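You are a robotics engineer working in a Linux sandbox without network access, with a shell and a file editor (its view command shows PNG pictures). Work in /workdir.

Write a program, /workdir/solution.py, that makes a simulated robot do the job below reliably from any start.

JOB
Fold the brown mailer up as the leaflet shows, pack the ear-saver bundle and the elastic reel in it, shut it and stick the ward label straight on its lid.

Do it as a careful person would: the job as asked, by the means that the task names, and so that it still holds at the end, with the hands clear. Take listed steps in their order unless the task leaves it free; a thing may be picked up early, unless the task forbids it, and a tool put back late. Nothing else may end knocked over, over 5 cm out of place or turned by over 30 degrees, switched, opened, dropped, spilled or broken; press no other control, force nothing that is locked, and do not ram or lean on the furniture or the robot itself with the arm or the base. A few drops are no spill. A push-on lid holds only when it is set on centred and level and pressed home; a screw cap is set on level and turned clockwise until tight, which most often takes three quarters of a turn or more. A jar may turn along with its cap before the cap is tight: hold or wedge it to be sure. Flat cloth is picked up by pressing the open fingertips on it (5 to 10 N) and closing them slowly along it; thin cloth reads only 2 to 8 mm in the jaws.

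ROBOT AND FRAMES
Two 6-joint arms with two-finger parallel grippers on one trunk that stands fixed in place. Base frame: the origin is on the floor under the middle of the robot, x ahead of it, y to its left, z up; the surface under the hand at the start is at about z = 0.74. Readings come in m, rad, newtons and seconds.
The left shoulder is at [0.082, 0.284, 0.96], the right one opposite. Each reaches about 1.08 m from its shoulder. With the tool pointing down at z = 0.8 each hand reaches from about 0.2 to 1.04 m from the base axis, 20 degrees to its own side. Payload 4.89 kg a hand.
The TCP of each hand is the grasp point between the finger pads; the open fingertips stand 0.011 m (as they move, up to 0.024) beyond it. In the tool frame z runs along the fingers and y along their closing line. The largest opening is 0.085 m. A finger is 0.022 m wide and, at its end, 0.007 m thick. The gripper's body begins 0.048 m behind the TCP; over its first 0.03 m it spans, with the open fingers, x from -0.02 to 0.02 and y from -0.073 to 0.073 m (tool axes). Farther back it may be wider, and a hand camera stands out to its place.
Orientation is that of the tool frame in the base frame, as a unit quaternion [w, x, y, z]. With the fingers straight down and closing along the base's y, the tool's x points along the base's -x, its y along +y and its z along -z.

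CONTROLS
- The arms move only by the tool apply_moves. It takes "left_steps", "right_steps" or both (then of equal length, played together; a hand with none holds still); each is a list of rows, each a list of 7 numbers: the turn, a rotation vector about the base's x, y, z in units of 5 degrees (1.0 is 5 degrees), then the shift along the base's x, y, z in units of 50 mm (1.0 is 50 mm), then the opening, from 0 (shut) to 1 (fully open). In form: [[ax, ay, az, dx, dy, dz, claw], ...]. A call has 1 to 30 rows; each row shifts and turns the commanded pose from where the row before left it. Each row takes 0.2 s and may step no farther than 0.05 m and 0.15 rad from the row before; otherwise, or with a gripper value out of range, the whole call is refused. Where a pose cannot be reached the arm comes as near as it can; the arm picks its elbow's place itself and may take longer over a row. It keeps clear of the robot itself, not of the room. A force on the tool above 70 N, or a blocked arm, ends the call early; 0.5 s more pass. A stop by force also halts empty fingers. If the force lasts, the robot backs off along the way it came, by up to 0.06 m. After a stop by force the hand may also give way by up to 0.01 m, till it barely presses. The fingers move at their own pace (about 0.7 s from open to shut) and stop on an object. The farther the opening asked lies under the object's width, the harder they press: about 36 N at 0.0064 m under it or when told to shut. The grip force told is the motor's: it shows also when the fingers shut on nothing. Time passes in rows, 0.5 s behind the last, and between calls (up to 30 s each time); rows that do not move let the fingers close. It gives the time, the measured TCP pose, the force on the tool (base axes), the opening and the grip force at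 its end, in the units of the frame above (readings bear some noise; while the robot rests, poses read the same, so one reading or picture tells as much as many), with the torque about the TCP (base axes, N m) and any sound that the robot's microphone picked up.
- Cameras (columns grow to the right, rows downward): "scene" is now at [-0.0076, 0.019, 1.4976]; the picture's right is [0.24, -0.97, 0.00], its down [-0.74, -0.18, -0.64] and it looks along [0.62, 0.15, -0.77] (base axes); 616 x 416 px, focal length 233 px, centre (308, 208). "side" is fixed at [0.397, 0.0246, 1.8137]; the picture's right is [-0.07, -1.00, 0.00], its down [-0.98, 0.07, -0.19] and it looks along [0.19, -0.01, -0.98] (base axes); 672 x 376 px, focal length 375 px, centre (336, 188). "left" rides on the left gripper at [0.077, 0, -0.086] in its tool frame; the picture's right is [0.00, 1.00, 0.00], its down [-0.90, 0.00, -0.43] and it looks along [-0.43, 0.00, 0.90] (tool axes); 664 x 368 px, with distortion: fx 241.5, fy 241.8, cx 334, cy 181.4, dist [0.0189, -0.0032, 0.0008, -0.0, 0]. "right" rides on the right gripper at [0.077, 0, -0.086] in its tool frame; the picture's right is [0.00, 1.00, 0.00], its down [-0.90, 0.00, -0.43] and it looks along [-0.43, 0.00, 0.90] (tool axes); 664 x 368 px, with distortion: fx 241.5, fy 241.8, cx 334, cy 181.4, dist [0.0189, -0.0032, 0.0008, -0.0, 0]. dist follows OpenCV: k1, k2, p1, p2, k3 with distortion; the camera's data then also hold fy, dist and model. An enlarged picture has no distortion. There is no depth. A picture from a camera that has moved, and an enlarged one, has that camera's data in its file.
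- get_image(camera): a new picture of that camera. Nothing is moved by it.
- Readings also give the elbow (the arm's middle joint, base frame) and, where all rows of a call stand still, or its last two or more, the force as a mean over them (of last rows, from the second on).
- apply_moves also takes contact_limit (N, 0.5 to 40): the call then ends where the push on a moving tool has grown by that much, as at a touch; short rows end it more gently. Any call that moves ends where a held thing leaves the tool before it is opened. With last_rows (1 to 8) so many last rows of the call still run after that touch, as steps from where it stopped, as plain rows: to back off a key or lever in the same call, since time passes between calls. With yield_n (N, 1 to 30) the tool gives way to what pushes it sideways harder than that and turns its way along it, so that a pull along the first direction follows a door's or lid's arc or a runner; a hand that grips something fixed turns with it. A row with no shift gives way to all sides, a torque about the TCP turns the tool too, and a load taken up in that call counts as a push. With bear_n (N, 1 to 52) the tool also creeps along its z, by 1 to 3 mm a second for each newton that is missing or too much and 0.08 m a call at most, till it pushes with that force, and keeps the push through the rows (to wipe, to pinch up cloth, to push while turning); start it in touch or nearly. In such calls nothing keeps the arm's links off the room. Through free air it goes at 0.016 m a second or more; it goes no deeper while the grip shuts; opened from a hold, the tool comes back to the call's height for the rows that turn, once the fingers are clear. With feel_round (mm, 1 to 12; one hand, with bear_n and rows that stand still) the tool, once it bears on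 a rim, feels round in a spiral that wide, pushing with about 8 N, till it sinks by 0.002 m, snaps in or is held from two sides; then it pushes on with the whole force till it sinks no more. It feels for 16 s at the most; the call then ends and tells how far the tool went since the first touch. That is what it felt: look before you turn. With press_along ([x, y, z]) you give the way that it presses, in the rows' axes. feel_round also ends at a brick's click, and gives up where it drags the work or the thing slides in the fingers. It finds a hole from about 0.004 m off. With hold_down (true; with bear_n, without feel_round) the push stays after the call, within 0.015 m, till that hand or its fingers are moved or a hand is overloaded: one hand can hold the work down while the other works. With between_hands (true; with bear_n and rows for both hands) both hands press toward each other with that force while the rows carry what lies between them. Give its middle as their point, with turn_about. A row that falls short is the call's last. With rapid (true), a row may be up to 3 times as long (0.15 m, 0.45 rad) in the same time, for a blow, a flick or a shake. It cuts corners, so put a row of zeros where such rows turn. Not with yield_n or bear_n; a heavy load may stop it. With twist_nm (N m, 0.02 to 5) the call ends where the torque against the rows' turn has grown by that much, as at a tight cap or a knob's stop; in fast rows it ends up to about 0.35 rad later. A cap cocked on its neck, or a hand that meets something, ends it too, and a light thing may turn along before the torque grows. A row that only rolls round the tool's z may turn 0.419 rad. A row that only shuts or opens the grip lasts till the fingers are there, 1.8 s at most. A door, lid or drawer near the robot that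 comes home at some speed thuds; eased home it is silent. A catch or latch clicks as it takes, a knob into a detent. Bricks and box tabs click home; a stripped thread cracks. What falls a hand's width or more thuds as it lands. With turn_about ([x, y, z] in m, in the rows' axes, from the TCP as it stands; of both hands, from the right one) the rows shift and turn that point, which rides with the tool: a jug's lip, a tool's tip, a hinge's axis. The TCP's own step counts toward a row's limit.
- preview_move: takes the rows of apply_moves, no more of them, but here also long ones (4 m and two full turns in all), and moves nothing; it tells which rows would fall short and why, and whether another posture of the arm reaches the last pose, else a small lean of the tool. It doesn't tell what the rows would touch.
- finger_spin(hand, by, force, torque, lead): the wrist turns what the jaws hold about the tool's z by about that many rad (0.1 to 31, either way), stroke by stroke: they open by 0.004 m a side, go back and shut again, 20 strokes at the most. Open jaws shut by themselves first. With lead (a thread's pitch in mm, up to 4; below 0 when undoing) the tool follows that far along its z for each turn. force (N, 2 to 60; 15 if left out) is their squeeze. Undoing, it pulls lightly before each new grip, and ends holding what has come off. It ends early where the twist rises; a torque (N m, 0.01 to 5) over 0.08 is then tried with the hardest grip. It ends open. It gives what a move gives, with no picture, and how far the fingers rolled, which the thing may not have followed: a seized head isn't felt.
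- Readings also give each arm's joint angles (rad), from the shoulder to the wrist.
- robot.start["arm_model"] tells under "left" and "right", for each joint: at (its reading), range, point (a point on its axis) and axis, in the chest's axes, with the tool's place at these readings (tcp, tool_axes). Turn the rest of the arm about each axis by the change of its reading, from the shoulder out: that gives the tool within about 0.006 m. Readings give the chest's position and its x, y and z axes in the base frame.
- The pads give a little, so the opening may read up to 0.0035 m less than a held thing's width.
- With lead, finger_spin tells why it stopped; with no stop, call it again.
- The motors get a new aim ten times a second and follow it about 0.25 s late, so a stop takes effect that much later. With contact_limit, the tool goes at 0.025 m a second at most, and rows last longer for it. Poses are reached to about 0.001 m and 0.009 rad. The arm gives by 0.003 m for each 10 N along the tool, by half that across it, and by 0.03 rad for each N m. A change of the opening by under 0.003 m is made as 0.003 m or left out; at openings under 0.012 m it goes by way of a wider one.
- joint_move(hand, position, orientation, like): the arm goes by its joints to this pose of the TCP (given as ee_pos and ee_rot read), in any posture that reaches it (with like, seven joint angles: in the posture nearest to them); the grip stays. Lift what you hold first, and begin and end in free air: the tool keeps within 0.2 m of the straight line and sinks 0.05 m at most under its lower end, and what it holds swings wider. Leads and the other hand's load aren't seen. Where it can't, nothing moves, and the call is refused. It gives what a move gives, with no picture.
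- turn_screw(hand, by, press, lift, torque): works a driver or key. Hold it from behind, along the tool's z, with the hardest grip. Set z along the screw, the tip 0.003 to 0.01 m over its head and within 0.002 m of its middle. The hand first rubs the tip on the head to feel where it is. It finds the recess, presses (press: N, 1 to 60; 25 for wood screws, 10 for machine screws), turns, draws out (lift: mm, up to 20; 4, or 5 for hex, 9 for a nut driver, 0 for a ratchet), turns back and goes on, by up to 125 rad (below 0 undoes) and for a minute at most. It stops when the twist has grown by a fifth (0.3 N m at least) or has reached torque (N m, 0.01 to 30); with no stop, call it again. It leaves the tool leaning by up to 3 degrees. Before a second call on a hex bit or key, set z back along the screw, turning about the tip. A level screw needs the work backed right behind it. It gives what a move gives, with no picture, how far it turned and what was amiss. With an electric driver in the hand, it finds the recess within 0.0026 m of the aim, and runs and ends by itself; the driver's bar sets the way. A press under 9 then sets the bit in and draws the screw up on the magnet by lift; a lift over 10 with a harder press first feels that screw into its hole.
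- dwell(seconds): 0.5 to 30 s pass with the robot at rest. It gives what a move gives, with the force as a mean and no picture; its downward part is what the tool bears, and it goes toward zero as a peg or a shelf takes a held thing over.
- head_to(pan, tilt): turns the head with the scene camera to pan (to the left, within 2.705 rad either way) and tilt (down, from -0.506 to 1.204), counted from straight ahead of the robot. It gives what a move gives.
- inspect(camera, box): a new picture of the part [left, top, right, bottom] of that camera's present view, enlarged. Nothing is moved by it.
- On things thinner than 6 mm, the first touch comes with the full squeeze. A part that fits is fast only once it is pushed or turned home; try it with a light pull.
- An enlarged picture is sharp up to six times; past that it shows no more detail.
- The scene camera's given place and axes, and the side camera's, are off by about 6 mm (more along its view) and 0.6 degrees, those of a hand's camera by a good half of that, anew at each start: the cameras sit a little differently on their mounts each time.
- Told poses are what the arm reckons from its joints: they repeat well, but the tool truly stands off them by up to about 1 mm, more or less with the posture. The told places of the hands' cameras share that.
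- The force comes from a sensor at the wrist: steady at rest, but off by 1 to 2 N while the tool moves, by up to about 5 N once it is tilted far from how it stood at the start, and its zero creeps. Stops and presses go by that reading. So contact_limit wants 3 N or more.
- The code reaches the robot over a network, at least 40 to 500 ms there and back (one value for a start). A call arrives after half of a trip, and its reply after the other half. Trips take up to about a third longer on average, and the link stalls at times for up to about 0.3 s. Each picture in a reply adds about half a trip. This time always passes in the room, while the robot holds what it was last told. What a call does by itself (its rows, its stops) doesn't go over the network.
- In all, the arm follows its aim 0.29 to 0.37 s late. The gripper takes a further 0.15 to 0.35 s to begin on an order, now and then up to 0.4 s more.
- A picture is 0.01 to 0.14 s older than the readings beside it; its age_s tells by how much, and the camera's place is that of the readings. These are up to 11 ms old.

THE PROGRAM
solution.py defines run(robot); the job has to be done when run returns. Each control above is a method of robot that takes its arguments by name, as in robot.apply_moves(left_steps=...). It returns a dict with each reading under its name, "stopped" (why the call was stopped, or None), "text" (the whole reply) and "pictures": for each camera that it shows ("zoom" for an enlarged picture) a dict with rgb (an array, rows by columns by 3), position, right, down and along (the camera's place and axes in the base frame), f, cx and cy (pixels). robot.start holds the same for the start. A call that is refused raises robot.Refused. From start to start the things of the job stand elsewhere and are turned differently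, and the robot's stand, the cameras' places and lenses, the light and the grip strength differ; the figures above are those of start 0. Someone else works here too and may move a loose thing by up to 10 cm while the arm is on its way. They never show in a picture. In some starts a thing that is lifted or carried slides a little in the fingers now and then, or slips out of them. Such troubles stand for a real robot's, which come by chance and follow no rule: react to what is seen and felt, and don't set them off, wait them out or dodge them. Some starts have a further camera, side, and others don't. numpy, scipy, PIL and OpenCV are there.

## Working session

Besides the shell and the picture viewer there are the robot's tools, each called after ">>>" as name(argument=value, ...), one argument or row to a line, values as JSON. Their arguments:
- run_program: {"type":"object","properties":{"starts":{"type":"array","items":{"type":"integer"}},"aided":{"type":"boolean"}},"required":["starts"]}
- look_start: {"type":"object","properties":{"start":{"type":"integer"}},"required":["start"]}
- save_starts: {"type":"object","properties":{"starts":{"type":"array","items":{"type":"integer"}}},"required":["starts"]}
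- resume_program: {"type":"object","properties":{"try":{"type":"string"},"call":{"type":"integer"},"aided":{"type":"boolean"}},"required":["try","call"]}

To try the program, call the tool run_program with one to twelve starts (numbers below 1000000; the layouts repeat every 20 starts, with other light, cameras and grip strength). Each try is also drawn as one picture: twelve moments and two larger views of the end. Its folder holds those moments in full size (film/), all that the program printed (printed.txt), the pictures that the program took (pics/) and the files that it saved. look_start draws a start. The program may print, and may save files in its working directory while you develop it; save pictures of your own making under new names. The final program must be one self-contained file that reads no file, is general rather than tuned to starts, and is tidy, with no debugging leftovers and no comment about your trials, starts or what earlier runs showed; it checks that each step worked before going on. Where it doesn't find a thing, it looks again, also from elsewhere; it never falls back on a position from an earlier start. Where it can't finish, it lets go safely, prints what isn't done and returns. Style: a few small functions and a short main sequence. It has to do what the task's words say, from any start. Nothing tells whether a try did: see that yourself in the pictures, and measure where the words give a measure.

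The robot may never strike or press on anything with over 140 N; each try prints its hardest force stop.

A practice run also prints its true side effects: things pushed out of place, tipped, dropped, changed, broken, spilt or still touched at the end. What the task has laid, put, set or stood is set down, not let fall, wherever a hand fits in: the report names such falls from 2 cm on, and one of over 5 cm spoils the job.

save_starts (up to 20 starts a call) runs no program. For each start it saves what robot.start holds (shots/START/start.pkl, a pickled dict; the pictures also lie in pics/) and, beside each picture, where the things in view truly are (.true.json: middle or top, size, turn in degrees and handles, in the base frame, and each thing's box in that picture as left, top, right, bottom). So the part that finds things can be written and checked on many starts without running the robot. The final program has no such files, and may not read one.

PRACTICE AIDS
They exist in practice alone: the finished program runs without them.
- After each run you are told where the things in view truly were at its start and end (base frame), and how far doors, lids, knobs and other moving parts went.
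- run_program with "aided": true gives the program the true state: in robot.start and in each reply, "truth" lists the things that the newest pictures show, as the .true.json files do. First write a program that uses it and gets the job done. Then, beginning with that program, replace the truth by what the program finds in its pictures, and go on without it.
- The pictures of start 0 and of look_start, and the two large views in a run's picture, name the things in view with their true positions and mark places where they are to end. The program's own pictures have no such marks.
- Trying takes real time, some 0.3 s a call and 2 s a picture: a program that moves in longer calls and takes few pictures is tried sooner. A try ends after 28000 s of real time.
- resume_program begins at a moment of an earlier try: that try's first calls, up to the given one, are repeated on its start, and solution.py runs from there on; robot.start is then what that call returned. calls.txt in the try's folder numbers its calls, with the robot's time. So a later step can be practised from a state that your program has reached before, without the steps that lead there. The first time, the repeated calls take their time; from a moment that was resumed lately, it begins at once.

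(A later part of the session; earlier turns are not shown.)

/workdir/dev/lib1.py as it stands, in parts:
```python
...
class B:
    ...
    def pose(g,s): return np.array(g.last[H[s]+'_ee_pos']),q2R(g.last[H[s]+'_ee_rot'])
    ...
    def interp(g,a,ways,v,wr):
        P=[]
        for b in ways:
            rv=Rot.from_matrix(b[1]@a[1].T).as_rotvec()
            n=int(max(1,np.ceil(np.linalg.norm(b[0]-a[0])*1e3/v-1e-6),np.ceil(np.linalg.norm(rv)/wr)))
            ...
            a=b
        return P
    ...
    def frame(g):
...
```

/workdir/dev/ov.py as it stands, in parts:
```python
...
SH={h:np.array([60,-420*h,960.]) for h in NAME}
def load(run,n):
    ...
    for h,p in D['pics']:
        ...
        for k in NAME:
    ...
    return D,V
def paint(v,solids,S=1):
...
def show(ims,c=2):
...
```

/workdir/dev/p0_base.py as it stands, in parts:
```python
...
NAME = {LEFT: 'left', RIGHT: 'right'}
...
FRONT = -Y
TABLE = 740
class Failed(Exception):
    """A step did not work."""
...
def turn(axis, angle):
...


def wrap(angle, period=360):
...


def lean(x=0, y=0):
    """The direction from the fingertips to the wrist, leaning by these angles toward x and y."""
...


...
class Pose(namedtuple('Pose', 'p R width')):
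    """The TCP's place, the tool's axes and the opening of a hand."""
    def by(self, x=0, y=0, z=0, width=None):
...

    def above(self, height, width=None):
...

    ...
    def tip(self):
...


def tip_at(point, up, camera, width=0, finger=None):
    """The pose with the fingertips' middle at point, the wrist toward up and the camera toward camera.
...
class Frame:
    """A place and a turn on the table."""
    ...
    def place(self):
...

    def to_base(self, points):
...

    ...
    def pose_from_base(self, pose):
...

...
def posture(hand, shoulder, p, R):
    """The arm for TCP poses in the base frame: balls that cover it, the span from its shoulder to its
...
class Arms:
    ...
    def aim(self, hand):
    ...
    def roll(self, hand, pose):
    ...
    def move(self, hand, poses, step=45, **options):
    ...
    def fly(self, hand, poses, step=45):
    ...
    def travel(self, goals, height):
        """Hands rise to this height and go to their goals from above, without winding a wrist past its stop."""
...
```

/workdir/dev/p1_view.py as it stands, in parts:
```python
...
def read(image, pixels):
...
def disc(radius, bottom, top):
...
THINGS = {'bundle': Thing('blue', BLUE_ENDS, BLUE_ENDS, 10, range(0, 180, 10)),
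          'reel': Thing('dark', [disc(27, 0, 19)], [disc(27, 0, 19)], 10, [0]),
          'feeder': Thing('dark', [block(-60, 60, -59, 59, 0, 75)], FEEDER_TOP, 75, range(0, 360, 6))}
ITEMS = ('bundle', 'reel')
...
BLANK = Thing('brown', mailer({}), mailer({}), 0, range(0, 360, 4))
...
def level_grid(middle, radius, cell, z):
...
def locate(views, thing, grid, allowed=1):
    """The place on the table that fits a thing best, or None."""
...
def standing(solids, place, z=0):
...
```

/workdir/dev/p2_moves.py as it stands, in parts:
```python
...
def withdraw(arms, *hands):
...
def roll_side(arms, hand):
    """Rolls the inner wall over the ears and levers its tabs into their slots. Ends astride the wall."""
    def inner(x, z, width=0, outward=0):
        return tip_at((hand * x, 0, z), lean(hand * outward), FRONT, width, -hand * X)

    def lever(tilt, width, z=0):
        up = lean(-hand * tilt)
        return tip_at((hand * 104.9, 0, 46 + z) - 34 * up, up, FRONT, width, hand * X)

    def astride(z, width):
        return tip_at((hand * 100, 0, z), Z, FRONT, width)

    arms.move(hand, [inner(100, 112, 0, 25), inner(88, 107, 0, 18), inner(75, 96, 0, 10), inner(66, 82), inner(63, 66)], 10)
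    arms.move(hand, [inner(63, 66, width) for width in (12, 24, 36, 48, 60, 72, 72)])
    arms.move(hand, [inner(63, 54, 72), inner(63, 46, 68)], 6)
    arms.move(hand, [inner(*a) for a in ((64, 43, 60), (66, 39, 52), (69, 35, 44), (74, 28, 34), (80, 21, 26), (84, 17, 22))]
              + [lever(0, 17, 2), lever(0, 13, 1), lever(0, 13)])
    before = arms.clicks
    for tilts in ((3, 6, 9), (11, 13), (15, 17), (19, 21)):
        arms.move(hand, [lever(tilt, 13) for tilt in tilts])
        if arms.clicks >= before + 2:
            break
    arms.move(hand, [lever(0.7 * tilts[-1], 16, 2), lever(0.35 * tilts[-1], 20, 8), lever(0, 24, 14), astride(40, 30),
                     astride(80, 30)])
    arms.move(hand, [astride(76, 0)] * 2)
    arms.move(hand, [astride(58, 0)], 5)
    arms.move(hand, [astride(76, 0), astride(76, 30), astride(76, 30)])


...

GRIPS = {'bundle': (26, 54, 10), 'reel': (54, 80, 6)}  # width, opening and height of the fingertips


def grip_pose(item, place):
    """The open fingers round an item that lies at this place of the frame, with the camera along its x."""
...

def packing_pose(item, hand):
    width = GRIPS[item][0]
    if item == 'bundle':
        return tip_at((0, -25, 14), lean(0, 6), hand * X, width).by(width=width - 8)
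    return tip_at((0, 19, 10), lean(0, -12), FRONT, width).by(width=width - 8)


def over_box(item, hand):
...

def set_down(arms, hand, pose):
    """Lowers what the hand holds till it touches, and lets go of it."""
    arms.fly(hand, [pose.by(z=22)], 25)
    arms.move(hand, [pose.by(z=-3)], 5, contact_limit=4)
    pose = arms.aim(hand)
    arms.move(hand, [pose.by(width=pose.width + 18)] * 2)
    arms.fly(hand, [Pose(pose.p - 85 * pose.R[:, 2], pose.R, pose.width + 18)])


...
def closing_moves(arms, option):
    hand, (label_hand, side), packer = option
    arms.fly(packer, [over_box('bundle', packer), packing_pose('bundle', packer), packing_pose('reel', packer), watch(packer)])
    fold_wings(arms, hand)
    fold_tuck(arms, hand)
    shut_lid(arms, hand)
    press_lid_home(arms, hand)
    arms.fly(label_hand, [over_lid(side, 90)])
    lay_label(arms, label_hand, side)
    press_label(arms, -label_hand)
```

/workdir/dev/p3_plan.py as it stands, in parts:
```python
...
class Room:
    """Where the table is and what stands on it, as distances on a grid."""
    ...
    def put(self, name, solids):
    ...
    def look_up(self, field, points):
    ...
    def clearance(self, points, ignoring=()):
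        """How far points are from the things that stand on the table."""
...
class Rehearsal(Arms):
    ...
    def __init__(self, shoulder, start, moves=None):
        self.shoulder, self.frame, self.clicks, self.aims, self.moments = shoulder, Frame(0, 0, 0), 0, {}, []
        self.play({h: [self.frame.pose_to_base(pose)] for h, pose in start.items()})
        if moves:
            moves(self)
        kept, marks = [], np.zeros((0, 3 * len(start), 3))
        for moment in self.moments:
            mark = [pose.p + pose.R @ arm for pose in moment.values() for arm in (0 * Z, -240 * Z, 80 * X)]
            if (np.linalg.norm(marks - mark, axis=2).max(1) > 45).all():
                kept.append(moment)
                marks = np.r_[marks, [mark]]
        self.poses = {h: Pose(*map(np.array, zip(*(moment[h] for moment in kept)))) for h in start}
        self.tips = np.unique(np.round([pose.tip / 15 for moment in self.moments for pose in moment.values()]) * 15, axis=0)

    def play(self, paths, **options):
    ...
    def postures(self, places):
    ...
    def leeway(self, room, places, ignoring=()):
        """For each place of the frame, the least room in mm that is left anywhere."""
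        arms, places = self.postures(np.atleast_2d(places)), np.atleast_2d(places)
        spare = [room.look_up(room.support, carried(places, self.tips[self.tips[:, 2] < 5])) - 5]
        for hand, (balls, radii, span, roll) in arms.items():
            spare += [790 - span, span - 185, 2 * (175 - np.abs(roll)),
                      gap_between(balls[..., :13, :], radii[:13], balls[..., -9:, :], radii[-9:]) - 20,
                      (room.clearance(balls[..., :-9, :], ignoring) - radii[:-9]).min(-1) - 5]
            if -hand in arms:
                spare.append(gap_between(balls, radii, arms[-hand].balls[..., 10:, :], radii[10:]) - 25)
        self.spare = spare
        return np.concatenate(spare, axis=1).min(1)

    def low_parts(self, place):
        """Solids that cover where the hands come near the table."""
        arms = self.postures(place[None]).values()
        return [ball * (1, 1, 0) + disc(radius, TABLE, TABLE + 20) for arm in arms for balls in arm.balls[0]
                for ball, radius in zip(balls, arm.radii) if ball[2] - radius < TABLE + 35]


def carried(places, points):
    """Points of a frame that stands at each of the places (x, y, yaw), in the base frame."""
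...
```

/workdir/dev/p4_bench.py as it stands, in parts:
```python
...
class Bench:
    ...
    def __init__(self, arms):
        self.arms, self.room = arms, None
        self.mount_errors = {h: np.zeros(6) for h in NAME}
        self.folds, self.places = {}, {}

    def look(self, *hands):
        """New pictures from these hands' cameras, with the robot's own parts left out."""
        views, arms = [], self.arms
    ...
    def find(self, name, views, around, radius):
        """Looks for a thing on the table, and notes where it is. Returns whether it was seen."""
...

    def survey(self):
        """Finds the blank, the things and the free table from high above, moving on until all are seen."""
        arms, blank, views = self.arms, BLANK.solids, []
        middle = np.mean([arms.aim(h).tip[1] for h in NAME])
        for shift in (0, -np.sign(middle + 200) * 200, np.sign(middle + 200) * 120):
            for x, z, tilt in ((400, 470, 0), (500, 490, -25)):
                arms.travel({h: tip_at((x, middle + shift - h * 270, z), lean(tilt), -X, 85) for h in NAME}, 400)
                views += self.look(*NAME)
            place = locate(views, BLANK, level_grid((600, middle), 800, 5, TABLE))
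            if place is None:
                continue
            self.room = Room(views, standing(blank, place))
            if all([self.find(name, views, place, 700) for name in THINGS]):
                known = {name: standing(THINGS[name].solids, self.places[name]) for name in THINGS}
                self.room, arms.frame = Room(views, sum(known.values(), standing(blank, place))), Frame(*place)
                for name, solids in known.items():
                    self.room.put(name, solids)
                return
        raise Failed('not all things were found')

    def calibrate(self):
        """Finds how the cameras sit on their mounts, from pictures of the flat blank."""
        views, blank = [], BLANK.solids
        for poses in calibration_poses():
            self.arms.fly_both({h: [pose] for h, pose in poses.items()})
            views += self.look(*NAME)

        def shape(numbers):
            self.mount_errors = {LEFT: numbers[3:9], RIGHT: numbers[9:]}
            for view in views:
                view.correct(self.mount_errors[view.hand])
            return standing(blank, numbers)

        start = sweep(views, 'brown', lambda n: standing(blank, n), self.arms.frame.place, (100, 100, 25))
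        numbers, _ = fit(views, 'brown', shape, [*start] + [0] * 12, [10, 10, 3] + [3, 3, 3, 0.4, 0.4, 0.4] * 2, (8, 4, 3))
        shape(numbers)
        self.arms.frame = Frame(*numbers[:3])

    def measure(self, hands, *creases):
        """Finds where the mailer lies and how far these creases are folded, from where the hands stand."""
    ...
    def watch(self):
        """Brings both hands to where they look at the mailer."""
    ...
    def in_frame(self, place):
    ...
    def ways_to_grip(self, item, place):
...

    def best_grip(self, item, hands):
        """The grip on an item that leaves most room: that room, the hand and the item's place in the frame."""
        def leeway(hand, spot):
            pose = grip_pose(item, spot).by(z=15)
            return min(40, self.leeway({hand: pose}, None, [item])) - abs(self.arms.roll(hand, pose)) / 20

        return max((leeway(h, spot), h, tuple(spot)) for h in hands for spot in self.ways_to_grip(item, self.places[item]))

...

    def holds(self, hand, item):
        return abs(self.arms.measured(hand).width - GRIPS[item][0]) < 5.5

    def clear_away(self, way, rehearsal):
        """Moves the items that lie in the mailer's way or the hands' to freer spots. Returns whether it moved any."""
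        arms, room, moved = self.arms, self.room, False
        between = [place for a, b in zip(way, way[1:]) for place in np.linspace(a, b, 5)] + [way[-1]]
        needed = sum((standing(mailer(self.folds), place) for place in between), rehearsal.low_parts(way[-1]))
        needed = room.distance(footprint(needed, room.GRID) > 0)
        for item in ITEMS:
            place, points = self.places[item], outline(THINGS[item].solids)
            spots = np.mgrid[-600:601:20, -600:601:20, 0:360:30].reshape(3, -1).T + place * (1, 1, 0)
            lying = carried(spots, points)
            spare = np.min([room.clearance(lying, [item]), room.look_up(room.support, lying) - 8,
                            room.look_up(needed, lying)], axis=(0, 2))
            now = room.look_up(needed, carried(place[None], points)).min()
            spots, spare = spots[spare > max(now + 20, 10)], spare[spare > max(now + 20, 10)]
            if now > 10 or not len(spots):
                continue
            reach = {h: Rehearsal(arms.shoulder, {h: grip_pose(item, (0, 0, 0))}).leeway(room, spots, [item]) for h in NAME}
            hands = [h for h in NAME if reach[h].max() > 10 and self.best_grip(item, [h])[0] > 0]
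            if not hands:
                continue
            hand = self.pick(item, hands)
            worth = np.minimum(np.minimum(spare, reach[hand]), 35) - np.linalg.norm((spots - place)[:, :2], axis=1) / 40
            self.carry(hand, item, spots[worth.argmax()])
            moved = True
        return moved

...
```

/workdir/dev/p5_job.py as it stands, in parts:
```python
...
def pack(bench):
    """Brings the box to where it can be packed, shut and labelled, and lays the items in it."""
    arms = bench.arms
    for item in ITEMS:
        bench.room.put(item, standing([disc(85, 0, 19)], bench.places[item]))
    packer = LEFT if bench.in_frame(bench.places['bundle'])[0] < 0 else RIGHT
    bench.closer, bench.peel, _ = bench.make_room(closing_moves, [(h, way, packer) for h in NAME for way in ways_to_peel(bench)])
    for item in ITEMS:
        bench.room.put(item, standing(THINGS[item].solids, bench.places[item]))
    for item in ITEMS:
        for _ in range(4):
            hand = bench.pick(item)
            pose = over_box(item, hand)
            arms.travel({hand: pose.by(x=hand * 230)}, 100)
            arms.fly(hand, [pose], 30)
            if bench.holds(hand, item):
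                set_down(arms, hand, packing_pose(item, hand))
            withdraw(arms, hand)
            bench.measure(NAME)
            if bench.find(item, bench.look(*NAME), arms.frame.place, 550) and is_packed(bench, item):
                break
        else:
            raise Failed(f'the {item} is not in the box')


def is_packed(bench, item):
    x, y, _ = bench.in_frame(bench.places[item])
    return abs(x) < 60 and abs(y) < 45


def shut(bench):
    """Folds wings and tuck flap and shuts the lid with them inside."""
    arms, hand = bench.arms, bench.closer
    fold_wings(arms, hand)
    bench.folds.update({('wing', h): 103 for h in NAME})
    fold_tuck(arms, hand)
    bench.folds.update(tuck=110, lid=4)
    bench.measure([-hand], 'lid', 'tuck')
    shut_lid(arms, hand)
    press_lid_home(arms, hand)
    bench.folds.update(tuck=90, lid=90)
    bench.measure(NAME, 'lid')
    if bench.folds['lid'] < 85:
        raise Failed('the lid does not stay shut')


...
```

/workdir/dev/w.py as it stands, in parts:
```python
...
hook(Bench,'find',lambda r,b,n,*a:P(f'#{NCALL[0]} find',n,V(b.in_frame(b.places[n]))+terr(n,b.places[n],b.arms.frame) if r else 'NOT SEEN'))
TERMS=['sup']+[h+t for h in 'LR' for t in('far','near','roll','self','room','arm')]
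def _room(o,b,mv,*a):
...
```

View /tmp/a.png

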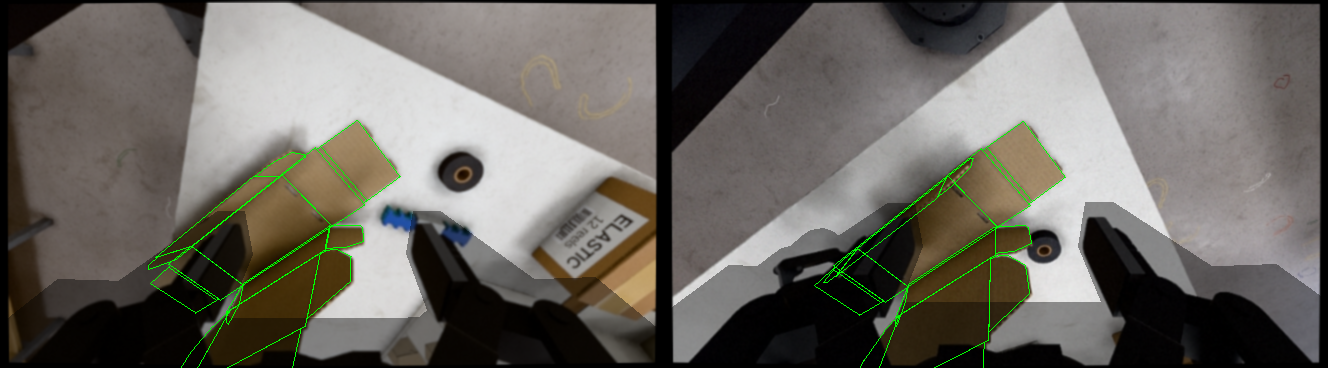

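```bash
cd /workdir/dev; python - <<'E'
s=open('/workdir/dev/p3_plan.py').read()
s=s.replace("""        self.tips = np.unique(np.round([pose.tip / 15 for moment in self.moments for pose in moment.values()]) * 15, axis=0)
""","""        tips = np.array([pose.tip + side * pose.R[:, 1] * pose.width / 2
                         for moment in self.moments for pose in moment.values() for side in NAME])
        self.tips = tips[np.unique((tips / 12).round(), axis=0, return_index=True)[1]]
""")
s=s.replace("""        spare = [room.look_up(room.support, carried(places, self.tips[self.tips[:, 2] < 5])) - 5]
""","""        spare = [room.look_up(room.support, carried(places, self.tips[self.tips[:, 2] < 5])) - 5,
                 room.clearance(carried(places, self.tips), ignoring) - 10]
""")
s=s.replace("""        arms = self.postures(place[None]).values()
        return [ball * (1, 1, 0) + disc(radius, TABLE, TABLE + 20) for arm in arms for balls in arm.balls[0]
                for ball, radius in zip(balls, arm.radii) if ball[2] - radius < TABLE + 35]
""","""        parts = [(tip, 12) for tip in Frame(*place).to_base(self.tips)]
        for arm in self.postures(place[None]).values():
            parts += [part for balls in arm.balls[0] for part in zip(balls, arm.radii)]
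        return [ball + disc(radius, 0, 0) for ball, radius in parts if ball[2] - radius < TABLE + 35]
""")
open('/workdir/dev/p3_plan.py','w').write(s)
for f in('w.py','t6.py'):
    s=open(f).read().replace("TERMS=['sup']","TERMS=['sup','tip']"); open(f,'w').write(s)
E
./mkd
```

```text
(no output)
```

>>> run_program(
  starts=[54,50,46],
  aided=true,
)

```text
start 54: the program ran to its end; ended at 372 s after 186 calls; force stops 0; side effects: none; picture: runs/046_start54/film.png
truly, at the start (base frame, m): brown mailer middle [0.561, -0.001, 0.741], turned -65.0 degrees; ear-saver bundle middle [0.587, 0.301, 0.749], turned 50.0 degrees; brown mailer inside top [0.564, 0.001, 0.743], turned -65.0 degrees; elastic reel middle [0.515, 0.365, 0.749], turned -49.0 degrees; ward label middle [0.782, -0.295, 0.815], turned -75.0 degrees; brown mailer right inner wall middle [0.646, -0.186, 0.741], turned to 0.0 degrees (shut 90.0, open 0.0); brown mailer right wall top middle [0.632, -0.155, 0.741], turned to 0.0 degrees (shut 90.0, open 0.0); brown mailer right front ear middle [0.534, -0.15, 0.741], turned to -0.0 degrees (shut 90.0, open 0.0); brown mailer right outer wall middle [0.617, -0.123, 0.741], turned to -0.0 degrees (shut 90.0, open 0.0); brown mailer left lid wing middle [0.671, 0.177, 0.741], turned to 0.0 degrees (shut 90.0, open 0.0); brown mailer left back ear middle [0.587, 0.149, 0.741], turned to 0.0 degrees (shut 90.0, open 0.0); brown mailer left inner wall middle [0.475, 0.185, 0.741], turned to 0.0 degrees (shut 90.0, open 0.0); brown mailer left wall top middle [0.49, 0.154, 0.741], turned to 0.0 degrees (shut 90.0, open 0.0); brown mailer left outer wall middle [0.504, 0.122, 0.741], turned to -0.0 degrees (shut 90.0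, open 0.0); brown mailer right back ear middle [0.692, -0.078, 0.741], turned to 0.0 degrees (shut 90.0, open 0.0); label feeder middle [0.828, -0.283, 0.777], turned -75.0 degrees
truly, at the end (base frame, m): brown mailer middle [0.521, -0.045, 0.741], turned -87.0 degrees; ear-saver bundle middle [0.496, -0.044, 0.752], turned -87.0 degrees; brown mailer inside top [0.525, -0.045, 0.743], turned -87.0 degrees; elastic reel middle [0.515, 0.365, 0.749], turned -49.0 degrees; ward label middle [0.782, -0.295, 0.815], turned -75.0 degrees; brown mailer right lid wing middle [0.586, -0.157, 0.86], turned to 0.5 degrees (shut 90.0, open 0.0); brown mailer right wall top middle [0.526, -0.145, 0.805], turned to 88.6 degrees (shut 90.0, open 0.0); brown mailer tuck flap middle [0.583, -0.042, 0.942], turned to -0.0 degrees (shut 90.0, open 0.0); brown mailer right outer wall middle [0.526, -0.148, 0.773], turned to 89.6 degrees (shut 90.0, open 0.0); brown mailer right inner wall middle [0.526, -0.141, 0.774], turned to 90.7 degrees (shut 90.0, open 0.0); brown mailer lid middle [0.58, -0.042, 0.859], turned to -1.1 degrees (shut 90.0, open 0.0); brown mailer front wall middle [0.464, -0.048, 0.773], turned to 89.6 degrees (shut 90.0, open 0.0); brown mailer back wall middle [0.578, -0.042, 0.773], turned to 89.2 degrees (shut 90.0, open 0.0); brown mailer left lid wing middle [0.574, 0.073, 0.86], turned to 0.1 degrees (shut 90.0, open 0.0); brown mailer left wall top middle [0.516, 0.055, 0.805], turned to 85.3 degrees (shut 90.0, open 0.0); brown mailer left inner wall middle [0.516, 0.051, 0.774], turned to 94.0 degrees (shut 90.0, open 0.0)
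truly, parts that move: brown mailer right inner wall turns from 90 (shut) to 0 (open) degrees: 0 at the start, 0 to 105.1 on the way, 90.7 at the end; brown mailer right wall top turns from 90 (shut) to 0 (open) degrees: 0 at the start, 0 to 95 on the way, 88.6 at the end; brown mailer right front ear turns from 90 (shut) to 0 (open) degrees: -0 at the start, -0.5 to 160.5 on the way, 89.5 at the end; brown mailer right outer wall turns from 90 (shut) to 0 (open) degrees: -0 at the start, -0.1 to 90.4 on the way, 89.6 at the end; brown mailer left lid wing turns from 90 (shut) to 0 (open) degrees: 0 at the start, 0 to 0.1 on the way, 0.1 at the end; brown mailer left back ear turns from 90 (shut) to 0 (open) degrees: 0 at the start, -62.8 to 155.4 on the way, 89.5 at the end; brown mailer left inner wall turns from 90 (shut) to 0 (open) degrees: 0 at the start, 0 to 100.7 on the way, 94 at the end; brown mailer left wall top turns from 90 (shut) to 0 (open) degrees: 0 at the start, -1 to 88.7 on the way, 85.3 at the end

start 50: the program ran to its end; ended at 343 s after 166 calls; force stops 1, the hardest at 85 N; side effects: none; picture: runs/046_start50/film.png
truly, at the start (base frame, m): brown mailer middle [0.573, -0.02, 0.741], turned -17.0 degrees; ear-saver bundle middle [0.369, 0.138, 0.749], turned 25.0 degrees; brown mailer inside top [0.574, -0.017, 0.743], turned -17.0 degrees; elastic reel middle [0.434, 0.276, 0.749], turned 69.0 degrees; ward label middle [0.901, -0.295, 0.815], turned -30.0 degrees; brown mailer tuck flap middle [0.649, 0.226, 0.741], turned to -0.0 degrees (shut 90.0, open 0.0); brown mailer left lid wing middle [0.514, 0.181, 0.741], turned to 0.0 degrees (shut 90.0, open 0.0); small stock carton middle [0.7, 0.474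, 0.785], turned -45.0 degrees; brown mailer lid middle [0.624, 0.146, 0.741], turned to -0.0 degrees (shut 90.0, open 0.0); brown mailer right front ear middle [0.667, -0.14, 0.741], turned to -0.0 degrees (shut 90.0, open 0.0); brown mailer front wall middle [0.547, -0.104, 0.741], turned to 0.0 degrees (shut 90.0, open 0.0); brown mailer left back ear middle [0.479, 0.099, 0.741], turned to 0.0 degrees (shut 90.0, open 0.0); brown mailer back wall middle [0.599, 0.064, 0.741], turned to -0.0 degrees (shut 90.0, open 0.0); brown mailer right outer wall middle [0.702, -0.06, 0.741], turned to -0.0 degrees (shut 90.0, open 0.0); brown mailer right wall top middle [0.735, -0.07, 0.741], turned to 0.0 degrees (shut 90.0, open 0.0); brown mailer right lid wing middle [0.735, 0.113, 0.741], turned to 0.0 degrees (shut 90.0, open 0.0)
truly, at the end (base frame, m): brown mailer middle [0.589, -0.134, 0.741], turned -78.0 degrees; ear-saver bundle middle [0.563, -0.138, 0.752], turned -78.0 degrees; brown mailer inside top [0.593, -0.133, 0.743], turned -78.0 degrees; elastic reel middle [0.434, 0.276, 0.749], turned 69.0 degrees; ward label middle [0.901, -0.295, 0.815], turned -30.0 degrees; brown mailer tuck flap middle [0.649, -0.121, 0.942], turned to 0.1 degrees (shut 90.0, open 0.0); brown mailer left lid wing middle [0.622, -0.009, 0.86], turned to 0.6 degrees (shut 90.0, open 0.0); brown mailer left wall top middle [0.568, -0.036, 0.805], turned to 80.4 degrees (shut 90.0, open 0.0); brown mailer lid middle [0.647, -0.122, 0.859], turned to -1.0 degrees (shut 90.0, open 0.0); brown mailer left outer wall middle [0.567, -0.033, 0.773], turned to 89.6 degrees (shut 90.0, open 0.0); brown mailer front wall middle [0.534, -0.146, 0.773], turned to 89.9 degrees (shut 90.0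, open 0.0); brown mailer back wall middle [0.645, -0.122, 0.773], turned to 89.2 degrees (shut 90.0, open 0.0)
truly, parts that move: brown mailer tuck flap turns from 90 (shut) to 0 (open) degrees: -0 at the start, -0 to 0.2 on the way, 0.1 at the end; brown mailer left lid wing turns from 90 (shut) to 0 (open) degrees: 0 at the start, -0.1 to 0.7 on the way, 0.6 at the end; brown mailer lid turns from 90 (shut) to 0 (open) degrees: -0 at the start, -1 to 1.6 on the way, -1 at the end; brown mailer right front ear turns from 90 (shut) to 0 (open) degrees: -0 at the start, -0.1 to 163.2 on the way, 89.5 at the end; brown mailer front wall turns from 90 (shut) to 0 (open) degrees: 0 at the start, 0 to 134.1 on the way, 89.9 at the end; brown mailer left back ear turns from 90 (shut) to 0 (open) degrees: 0 at the start, -62.6 to 154.7 on the way, 89.5 at the end; brown mailer back wall turns from 90 (shut) to 0 (open) degrees: -0 at the start, -0.1 to 157.3 on the way, 89.2 at the end; brown mailer right outer wall turns from 90 (shut) to 0 (open) degrees: -0 at the start, -0 to 90.4 on the way, 89.6 at the end

start 46: the program ran to its end; ended at 427 s after 194 calls; force stops 0; side effects: none; picture: runs/046_start46/film.png
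truly, at the start (base frame, m): brown mailer middle [0.487, -0.344, 0.741], turned -83.0 degrees; ear-saver bundle middle [0.702, -0.015, 0.749], turned -1.0 degrees; brown mailer inside top [0.491, -0.343, 0.743], turned -83.0 degrees; elastic reel middle [0.577, -0.093, 0.749], turned 73.0 degrees; ward label middle [0.565, -0.657, 0.815], turned -111.0 degrees; brown mailer left inner wall middle [0.463, -0.141, 0.741], turned to 0.0 degrees (shut 90.0, open 0.0); brown mailer left wall top middle [0.467, -0.175, 0.741], turned to 0.0 degrees (shut 90.0, open 0.0); brown mailer right front ear middle [0.416, -0.478, 0.741], turned to -0.0 degrees (shut 90.0, open 0.0); brown mailer left outer wall middle [0.471, -0.21, 0.741], turned to -0.0 degrees (shut 90.0, open 0.0); brown mailer right wall top middle [0.508, -0.512, 0.741], turned to 0.0 degrees (shut 90.0, open 0.0); brown mailer left back ear middle [0.558, -0.209, 0.741], turned to 0.0 degrees (shut 90.0, open 0.0); brown mailer right outer wall middle [0.504, -0.478, 0.741], turned to -0.0 degrees (shut 90.0, open 0.0); brown mailer right inner wall middle [0.512, -0.546, 0.741], turned to 0.0 degrees (shut 90.0, open 0.0); brown mailer left front ear middle [0.386, -0.23, 0.741], turned to -0.0 degrees (shut 90.0, open 0.0); brown mailer front wall middle [0.4, -0.354, 0.741], turned to 0.0 degrees (shut 90.0, open 0.0); brown mailer left lid wing middle [0.647, -0.208, 0.741], turned to 0.0 degrees (shut 90.0, open 0.0)
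truly, at the end (base frame, m): brown mailer middle [0.311, 0.057, 0.741], turned -138.0 degrees; ear-saver bundle middle [0.383, -0.043, 0.749], turned 80.0 degrees; brown mailer inside top [0.314, 0.054, 0.743], turned -138.0 degrees; elastic reel middle [0.587, -0.091, 0.749], turned 73.0 degrees; ward label middle [0.565, -0.657, 0.815], turned -111.0 degrees; brown mailer tuck flap middle [0.348, 0.016, 0.942], turned to 0.0 degrees (shut 90.0, open 0.0); brown mailer left lid wing middle [0.434, 0.093, 0.86], turned to 0.1 degrees (shut 90.0, open 0.0); brown mailer left wall top middle [0.385, 0.124, 0.805], turned to 84.2 degrees (shut 90.0, open 0.0); brown mailer lid middle [0.349, 0.015, 0.859], turned to 1.1 degrees (shut 90.0, open 0.0); brown mailer left inner wall middle [0.383, 0.121, 0.774], turned to 95.1 degrees (shut 90.0, open 0.0); brown mailer left outer wall middle [0.388, 0.126, 0.773], turned to 89.6 degrees (shut 90.0, open 0.0); brown mailer front wall middle [0.273, 0.099, 0.773], turned to 90.0 degrees (shut 90.0, open 0.0); brown mailer back wall middle [0.349, 0.015, 0.773], turned to 89.9 degrees (shut 90.0, open 0.0); brown mailer right lid wing middle [0.263, -0.062, 0.86], turned to 1.4 degrees (shut 90.0, open 0.0); brown mailer right wall top middle [0.237, -0.011, 0.805], turned to 89.3 degrees (shut 90.0, open 0.0); brown mailer right inner wall middle [0.24, -0.008, 0.774], turned to 90.0 degrees (shut 90.0, open 0.0)
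truly, parts that move: brown mailer left inner wall turns from 90 (shut) to 0 (open) degrees: 0 at the start, 0 to 99.9 on the way, 95.1 at the end; brown mailer left wall top turns from 90 (shut) to 0 (open) degrees: 0 at the start, -0.9 to 89.3 on the way, 84.2 at the end; brown mailer right front ear turns from 90 (shut) to 0 (open) degrees: -0 at the start, -1.9 to 158.9 on the way, 89.5 at the end; brown mailer left outer wall turns from 90 (shut) to 0 (open) degrees: -0 at the start, -0 to 90.4 on the way, 89.6 at the end; brown mailer right wall top turns from 90 (shut) to 0 (open) degrees: 0 at the start, 0 to 92.4 on the way, 89.3 at the end; brown mailer left back ear turns from 90 (shut) to 0 (open) degrees: 0 at the start, -63.9 to 154.2 on the way, 89.5 at the end; brown mailer right outer wall turns from 90 (shut) to 0 (open) degrees: -0 at the start, -0.1 to 90.4 on the way, 89.6 at the end; brown mailer right inner wall turns from 90 (shut) to 0 (open) degrees: 0 at the start, 0 to 100.3 on the way, 90 at the end
```

```bash
cd /workdir; dev/lg | awk '/^##/{print;p=0} /== 1/{p=1} p'
```

```text
## 046_start46
== 1 call 63 t=155 wall=391
#73 meas [407 -259 275] q0.62 err[-0.1 -0.4 -0.0]  
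#74 room [407 -259 275] 1 
#76 meas [406 -259 275] q0.87 err[-0.3 -1.0 -0.0] [70 91] 
#81 meas [406 -258 276] q0.86 err[-0.3 -0.8 0.6] [90] lbe=-36
 #89 fold_ears bw=86 rbe=80 rfe=82 err[-0.3 -0.8 0.6]
  #98 heard: click, click
 #103 roll_side  err[-1.3 -0.7 0.6]
#109 meas [407 -258 275] q0.83 err[-0.1 -0.2 0.4] [90] 
 #117 fold_ears lbe=79 err[-0.2 -1.2 0.4]
  #127 heard: click, click
 #132 roll_side liw=95 lwt=84 err[-0.2 -1.2 0.4]
#137 meas [408 -258 275] q0.94 err[-0.3 -0.4 0.1] [-1 0] liw=95 lwt=84
== 2 call 138 t=331 wall=887
#149 meas [408 -44 260] q0.89 err[0.5 -1.0 0.2]  
#149 room [408 -44 260] (-1, (1, 1), -1) 
#151 find bundle [-80 285 -261]err[-1.2 0.4 0.1]
#153 find bundle [-80 287 -261]err[-1.5 2.4 0.1]
#165 meas [311 56 222] q0.85 err[0.7 0.5 -0.1]  
#167 find bundle NOT SEEN
#169 find bundle NOT SEEN
#171 find bundle NOT SEEN
#173 find bundle NOT SEEN
#175 find bundle NOT SEEN
#177 find bundle NOT SEEN
#179 find bundle NOT SEEN
#181 find bundle NOT SEEN
#183 find bundle NOT SEEN
#185 find bundle NOT SEEN
#187 find bundle NOT SEEN
#189 find bundle NOT SEEN
#191 find bundle NOT SEEN
#191 FAIL Failed('the bundle could not be picked up') @ pack pick 
 #192 end liw=95 lwt=84 err[0.7 0.5 -0.1]
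## 046_start50
== 1 call 63 t=142 wall=361
#75 meas [590 -132 283] q0.58 err[0.6 0.8 0.1]  
#76 room [590 -132 283] -1 
#78 meas [588 -132 283] q0.75 err[0.2 -0.7 -0.3] [67 90] 
#83 meas [588 -134 282] q0.86 err[0.0 -1.6 -0.7] [88] rbe=-35
 #91 fold_ears bw=85 lbe=79 lfe=81 err[0.0 -1.6 -0.7]
  #100 heard: click, click
 #105 roll_side liw=99 lwt=80 err[0.2 -0.6 -0.7]
#111 meas [587 -135 283] q0.60 err[0.8 -2.6 0.2] [88] liw=100 lwt=80
 #119 fold_ears liw=100 lwt=80 rbe=78 err[0.6 -3.5 1.2]
  #129 heard: click, click
 #134 roll_side liw=100 lwt=81 err[-0.4 -3.3 0.2]
#139 meas [589 -134 283] q0.90 err[-0.0 -1.3 -0.5] [-2 0] liw=99 lwt=80
== 2 call 140 t=298 wall=805
#140 room [589 -134 283] (-1, (1, -1), -1) 
#142 find bundle [-314 -155 -258]err[-0.5 0.3 -0.5]
#144 find bundle [-314 -154 -258]err[-0.3 1.5 -0.2]
  #151 STOP in row 6 (left hand): the force on the tool changed by as much as w
#156 meas [588 -134 282] q0.85 err[0.1 -0.6 0.3]  
#158 find bundle NOT SEEN
#160 find bundle NOT SEEN
#162 find bundle NOT SEEN
  #163 STOP in row 13 (left hand): the force on the tool passed its limit at 85
#163 FAIL Failed('an arm did not get there: stopped in row 13 (left hand): the force on the tool passed its limit at 85 N (the readings are from after the stop) (hand on  @ pack pick travel fly_both move_both play 
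 #164 end liw=99 lwt=80 err[0.1 -0.6 0.3]
## 046_start54
== 1 call 63 t=148 wall=363
#75 meas [522 -41 274] q0.47 err[-0.5 4.2 0.9]  
#76 room [522 -41 274] -1 
#78 meas [519 -41 273] q0.74 err[-0.6 1.0 -0.0] [68 90] 
#83 meas [521 -44 273] q0.81 err[0.3 1.3 -0.1] [89] rbe=-35
 #91 fold_ears bw=85 lbe=79 lfe=81 err[0.3 0.3 -0.1]
  #100 STOP in row 3 (left hand): the held thing left the tool; the commanded p
  #100 heard: click, click
 #106 roll_side  err[0.3 0.3 -0.1]
#112 meas [522 -44 272] q0.65 err[-1.4 1.1 -0.8] [89] 
 #120 fold_ears rbe=81 rfe=82 err[-1.4 1.1 -0.8]
  #130 heard: click, click
 #135 roll_side  err[-1.4 1.1 -0.8]
#140 meas [522 -45 273] q0.90 err[-0.1 0.8 0.0] [-1 0] lwt=85
== 2 call 141 t=310 wall=834
#141 room [522 -45 273] (-1, (1, 1), -1) 
#143 find bundle [-342 85 -223]err[0.0 1.7 -0.2]
#145 find bundle [-342 86 -223]err[-0.5 2.4 -0.1]
  #152 STOP in row 5 (left hand): the force on the tool changed by as much as w
#157 meas [522 -45 273] q0.89 err[-0.1 1.5 -0.2]  
#159 find bundle NOT SEEN
#161 find bundle NOT SEEN
#163 find bundle NOT SEEN
#165 find bundle NOT SEEN
#167 find bundle NOT SEEN
#169 find bundle NOT SEEN
#171 find bundle NOT SEEN
#173 find bundle NOT SEEN
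#175 find bundle NOT SEEN
#177 find bundle NOT SEEN
#179 find bundle NOT SEEN
#181 find bundle NOT SEEN
#183 find bundle NOT SEEN
#183 FAIL Failed('the bundle could not be picked up') @ pack pick 
 #184 end  err[-0.1 1.5 -0.2]
```

```bash
cd /workdir; sed -n '160,164p' runs/046_start50/calls.txt | cut -c1-420; cd dev; cat > t8.py <<'E'
exec(open('/workdir/dev/ov.py').read().split("if __name__")[0])
ims=[]
for r,n in (('046_start50',144),('046_start50',160),('046_start50',162)):
    D,V=load(r,n); print(n,{h:(Pose(*p).tip.round(),p[1][:,0].round(2),posture(h,SH[h],*p[:2]).roll.round(),posture(h,SH[h],*p[:2]).span.round()) for h,p in D['poses'].items()}); ims.append(paint(V[0],[]))
ims.append(np.array(Image.open(sorted(glob.glob('/workdir/runs/046_start50/film/*'))[-3]).convert('RGB').resize((664,368))))
show(ims)
E
python t8.py
```

```text
160 333.2 s get_image
161 334.8 s apply_moves
162 334.9 s get_image
163 338.4 s apply_moves
164 338.5 s get_image
144 {-1: (array([369., 139., 780.]), array([-0.91, -0.41,  0.  ]), np.float64(48.0), np.float64(307.0)), 1: (array([ 575., -343.,  959.]), array([-0.62, -0.78, -0.01]), np.float64(58.0), np.float64(474.0))}
160 {-1: (array([370., 138., 940.]), array([-0.91, -0.42,  0.  ]), np.float64(48.0), np.float64(383.0)), 1: (array([ 575., -343.,  960.]), array([-0.62, -0.78, -0.01]), np.float64(58.0), np.float64(474.0))}
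162 {-1: (array([ 370.,  138., 1070.]), array([-0.91, -0.42, -0.  ]), np.float64(48.0), np.float64(477.0)), 1: (array([ 575., -343.,  959.]), array([-0.62, -0.78, -0.01]), np.float64(58.0), np.float64(474.0))}
```

View /tmp/a.png

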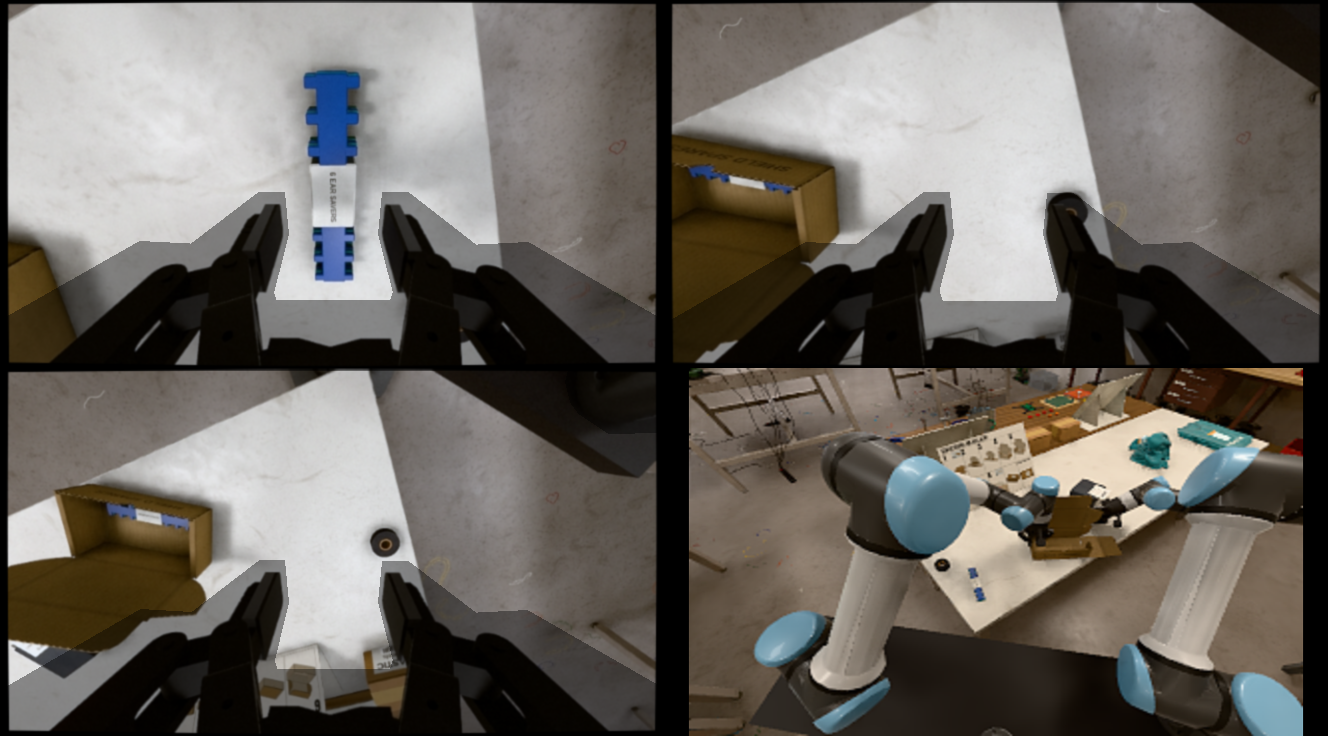

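```bash
cd /workdir/dev; python - <<'E'
s=open('p2_moves.py').read()
a=s.index("def packing_pose"); b=s.index("def set_down")
s=s[:a]+'''def packing_pose(item, hand, place):
    """The fingers shut on an item that lies at this place in the box, with the hand clear of the lid."""
    width, _, height = GRIPS[item]
    camera = turn(Z, wrap(place[2], 180)) @ X * hand if item == 'bundle' else FRONT
    up = lean(0, np.interp(place[1], (-25, 19, 45), (6, -12, -22)))
    return tip_at((*place[:2], height + 4), up, camera, width).by(width=width - 8)


def carry_to_box(arms, hand, item):
    """Brings an item over the open box from the side, over the lid's top only if the lid is in the way."""
    over = packing_pose(item, hand, PACKED[item]).above(100).by(y=-12)
    beside = over.by(x=hand * 250, y=-37 - over.tip[1])
    way = np.linspace(arms.aim(hand).tip, beside.tip, 30)
    arms.travel({hand: beside}, 260 if (np.abs(way[:, :2] - (0, 70)) < (245, 100)).all(1).any() else 110)
    arms.fly(hand, [over.by(x=hand * 120, y=-37 - over.tip[1]), over], 30)


def take_in_box(arms, hand, item, place):
    """Takes hold of an item that lies out of place in the box, and lifts it a little."""
    pose = packing_pose(item, hand, place)
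    astride = pose.by(width=pose.width + 26)
    arms.fly(hand, [astride.by(hand * 120, -30, 130), astride.by(y=-12, z=86), astride.by(z=30)])
    arms.move(hand, [astride], 5, contact_limit=6)
    pose = arms.aim(hand).by(width=pose.width)
    arms.move(hand, [pose] * 3 + [pose.by(z=22)], 15)


'''+s[b:]
s=s.replace("""GRIPS = {'bundle': (26, 54, 10), 'reel': (54, 80, 6)}  # width, opening and height of the fingertips
""","""GRIPS = {'bundle': (26, 54, 10), 'reel': (54, 80, 6)}  # width, opening and height of the fingertips
PACKED = {'bundle': (0, -25, 0), 'reel': (0, 19, 0)}
PLAY = {'bundle': (8, 12, 10), 'reel': (45, 25, 90)}  # how far an item may lie from its place in the box
""")
s=s.replace("""    arms.fly(packer, [over_box('bundle', packer), packing_pose('bundle', packer), packing_pose('reel', packer), watch(packer)])
""","""    for item in ITEMS:
        take_in_box(arms, packer, item, PACKED[item])
    withdraw(arms, packer)
""")
s=s.replace("""    arms.move(hand, [astride(76, 0)] * 2)
    arms.move(hand, [astride(58, 0)], 5)
    arms.move(hand, [astride(76, 0), astride(76, 30), astride(76, 30)])
""","""    arms.move(hand, [astride(76, 0).by(-hand * 5)] * 2)
    arms.move(hand, [astride(56, 0).by(-hand * 5)], 5)
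    arms.move(hand, [astride(76, 0).by(-hand * 5), astride(76, 30), astride(76, 30)])
""")
open('p2_moves.py','w').write(s)

s=open('p4_bench.py').read()
s=s.replace("""        self.folds, self.places = {}, {}
""","""        self.folds, self.places = {}, {}
        self.middle = np.mean([arms.aim(h).tip[1] for h in NAME])
        self.closer = self.peel = None
""")
a=s.index("    def survey"); b=s.index("    def calibrate")
s=s[:a]+'''    def overviews(self):
        """Yields pictures of the table from high above, from one place after another."""
        arms, aside = self.arms, np.sign(self.middle + 200)
        for y in self.middle + aside * np.array([0, -200, 120]):
            views = []
            for x, z, tilt in ((400, 470, 0), (500, 490, -25)):
                poses = {h: tip_at((x, y - h * 270, TABLE + z), lean(tilt), -X, 85) for h in NAME}
                arms.travel({h: arms.frame.pose_from_base(poses[h]) for h in NAME}, 400)
                views += self.look(*NAME)
            yield views

    def survey(self):
        """Finds the blank, the things and the free table."""
        views = []
        for more in self.overviews():
            views += more
            place = locate(views, BLANK, level_grid((600, self.middle), 800, 5, TABLE))
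            if place is None:
                continue
            self.room = Room(views, standing(BLANK.solids, place))
            if all(self.find(name, views, place, 700) for name in THINGS):
                known = {name: standing(THINGS[name].solids, self.places[name]) for name in THINGS}
                self.room = Room(views, sum(known.values(), standing(BLANK.solids, place)))
                self.arms.frame = Frame(*place)
                for name, solids in known.items():
                    self.room.put(name, solids)
                return
        raise Failed('not all things were found')

    def seek(self, name):
        """Looks all over the table for a thing that is not where it was."""
        for views in self.overviews():
            if any(self.find(name, some, self.arms.frame.place, 700) for some in [views] + [[view] for view in views]):
                return
        raise Failed(f'the {name} is not to be seen')

'''+s[b:]
a=s.index("    def best_grip"); b=s.index("    def holds")
s=s[:a]+'''    def best_grip(self, item, hands, rest):
        """The grip on an item that leaves most room: that room, the hand and the item's place in the frame."""
        def leeway(hand, spot):
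            pose = grip_pose(item, spot).by(z=15)
            return min(40, self.leeway({**rest, hand: pose}, None, [item])) - abs(self.arms.roll(hand, pose)) / 20

        return max((leeway(h, spot), h, tuple(spot)) for h in hands for spot in self.ways_to_grip(item, self.places[item]))

    def pick(self, item, hands=NAME):
        """Picks an item up, looking again till it lies still under the fingers. Returns the hand."""
        arms, width = self.arms, GRIPS[item][0]
        rest, hand, height = {h: arms.aim(h) for h in NAME}, None, 200
        for _ in range(12):
            seen, last = self.places[item], hand
            _, hand, spot = self.best_grip(item, hands, rest)
            pose = grip_pose(item, spot)
            if last == -hand:
                arms.travel({last: rest[last]}, 250)
            if last != hand or np.linalg.norm(arms.aim(hand).p[:2] - pose.p[:2]) > 25 or arms.aim(hand).R[:, 0] @ pose.R[:, 0] < 0.8:
                height = max(height, 200)
                arms.travel({hand: pose.above(height)}, 250)
            else:
                arms.fly(hand, [pose.above(height)])
            if not self.find(item, self.look(hand), seen, 130 + height):
                if height > 300:
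                    self.seek(item)
                    arms.travel(rest, 400)
                height = 200 if height > 300 else 330
            elif height > 40 or np.linalg.norm(self.places[item][:2] - seen[:2]) > 6:
                height = 40
            else:
                pose = grip_pose(item, min(self.ways_to_grip(item, self.places[item]), key=lambda s: abs(wrap(s[2] - spot[2]))))
                if not arms.move(hand, [pose.above(34), pose], 5, contact_limit=6):
                    arms.move(hand, [pose.by(width=width - 8)] * 3)
                    arms.fly(hand, [pose.by(z=40, width=width - 8)], 15)
                    if self.holds(hand, item):
                        del self.room.things[item]
                        return hand
                    arms.move(hand, [pose.by(z=12, width=width - 8), pose.by(z=12), pose.by(z=12)], 10)
                height = 200
        raise Failed(f'the {item} could not be picked up')

'''+s[b:]
s=s.replace("self.best_grip(item, [h])[0] > 0]","self.best_grip(item, [h], {})[0] > 0]")
open('p4_bench.py','w').write(s)

s=open('p5_job.py').read()
a=s.index("    for item in ITEMS:\n        for _ in range(4):"); b=s.index("def shut(")
s=s[:a]+'''    for item in ITEMS:
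        pack_item(bench, item, packer)


def pack_item(bench, item, hand):
    """Lays an item at its place in the box, clear of where the wings and the tuck flap will go."""
    arms = bench.arms
    for _ in range(5):
        place = bench.in_frame(bench.places[item])
        if (np.abs(place[:2]) < (100, 55)).all():
            take_in_box(arms, hand, item, place)
        else:
            hand = bench.pick(item)
            carry_to_box(arms, hand, item)
        seen = False
        if bench.holds(hand, item):
            set_down(arms, hand, packing_pose(item, hand, PACKED[item]))
            seen = bench.find(item, bench.look(hand), arms.frame.place, 120)
        withdraw(arms, hand)
        if not seen:
            bench.seek(item)
            bench.watch()
        bench.measure(NAME)
        off = bench.in_frame(bench.places[item]) - PACKED[item]
        if (np.abs([*off[:2], wrap(off[2], 180)]) <= PLAY[item]).all():
            del bench.room.things[item]
            return
    raise Failed(f'the {item} is not at its place in the box')


'''+s[b:]
open('p5_job.py','w').write(s)
E
./mkd; grep -n "TABLE + z\|class Frame" -A1 p4_bench.py p0_base.py | head
```

```text
p4_bench.py:41:                poses = {h: tip_at((x, y - h * 270, TABLE + z), lean(tilt), -X, 85) for h in NAME}
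p4_bench.py-42-                arms.travel({h: arms.frame.pose_from_base(poses[h]) for h in NAME}, 400)
--
p0_base.py:85:class Frame:
p0_base.py-86-    """A place and a turn on the table."""
```

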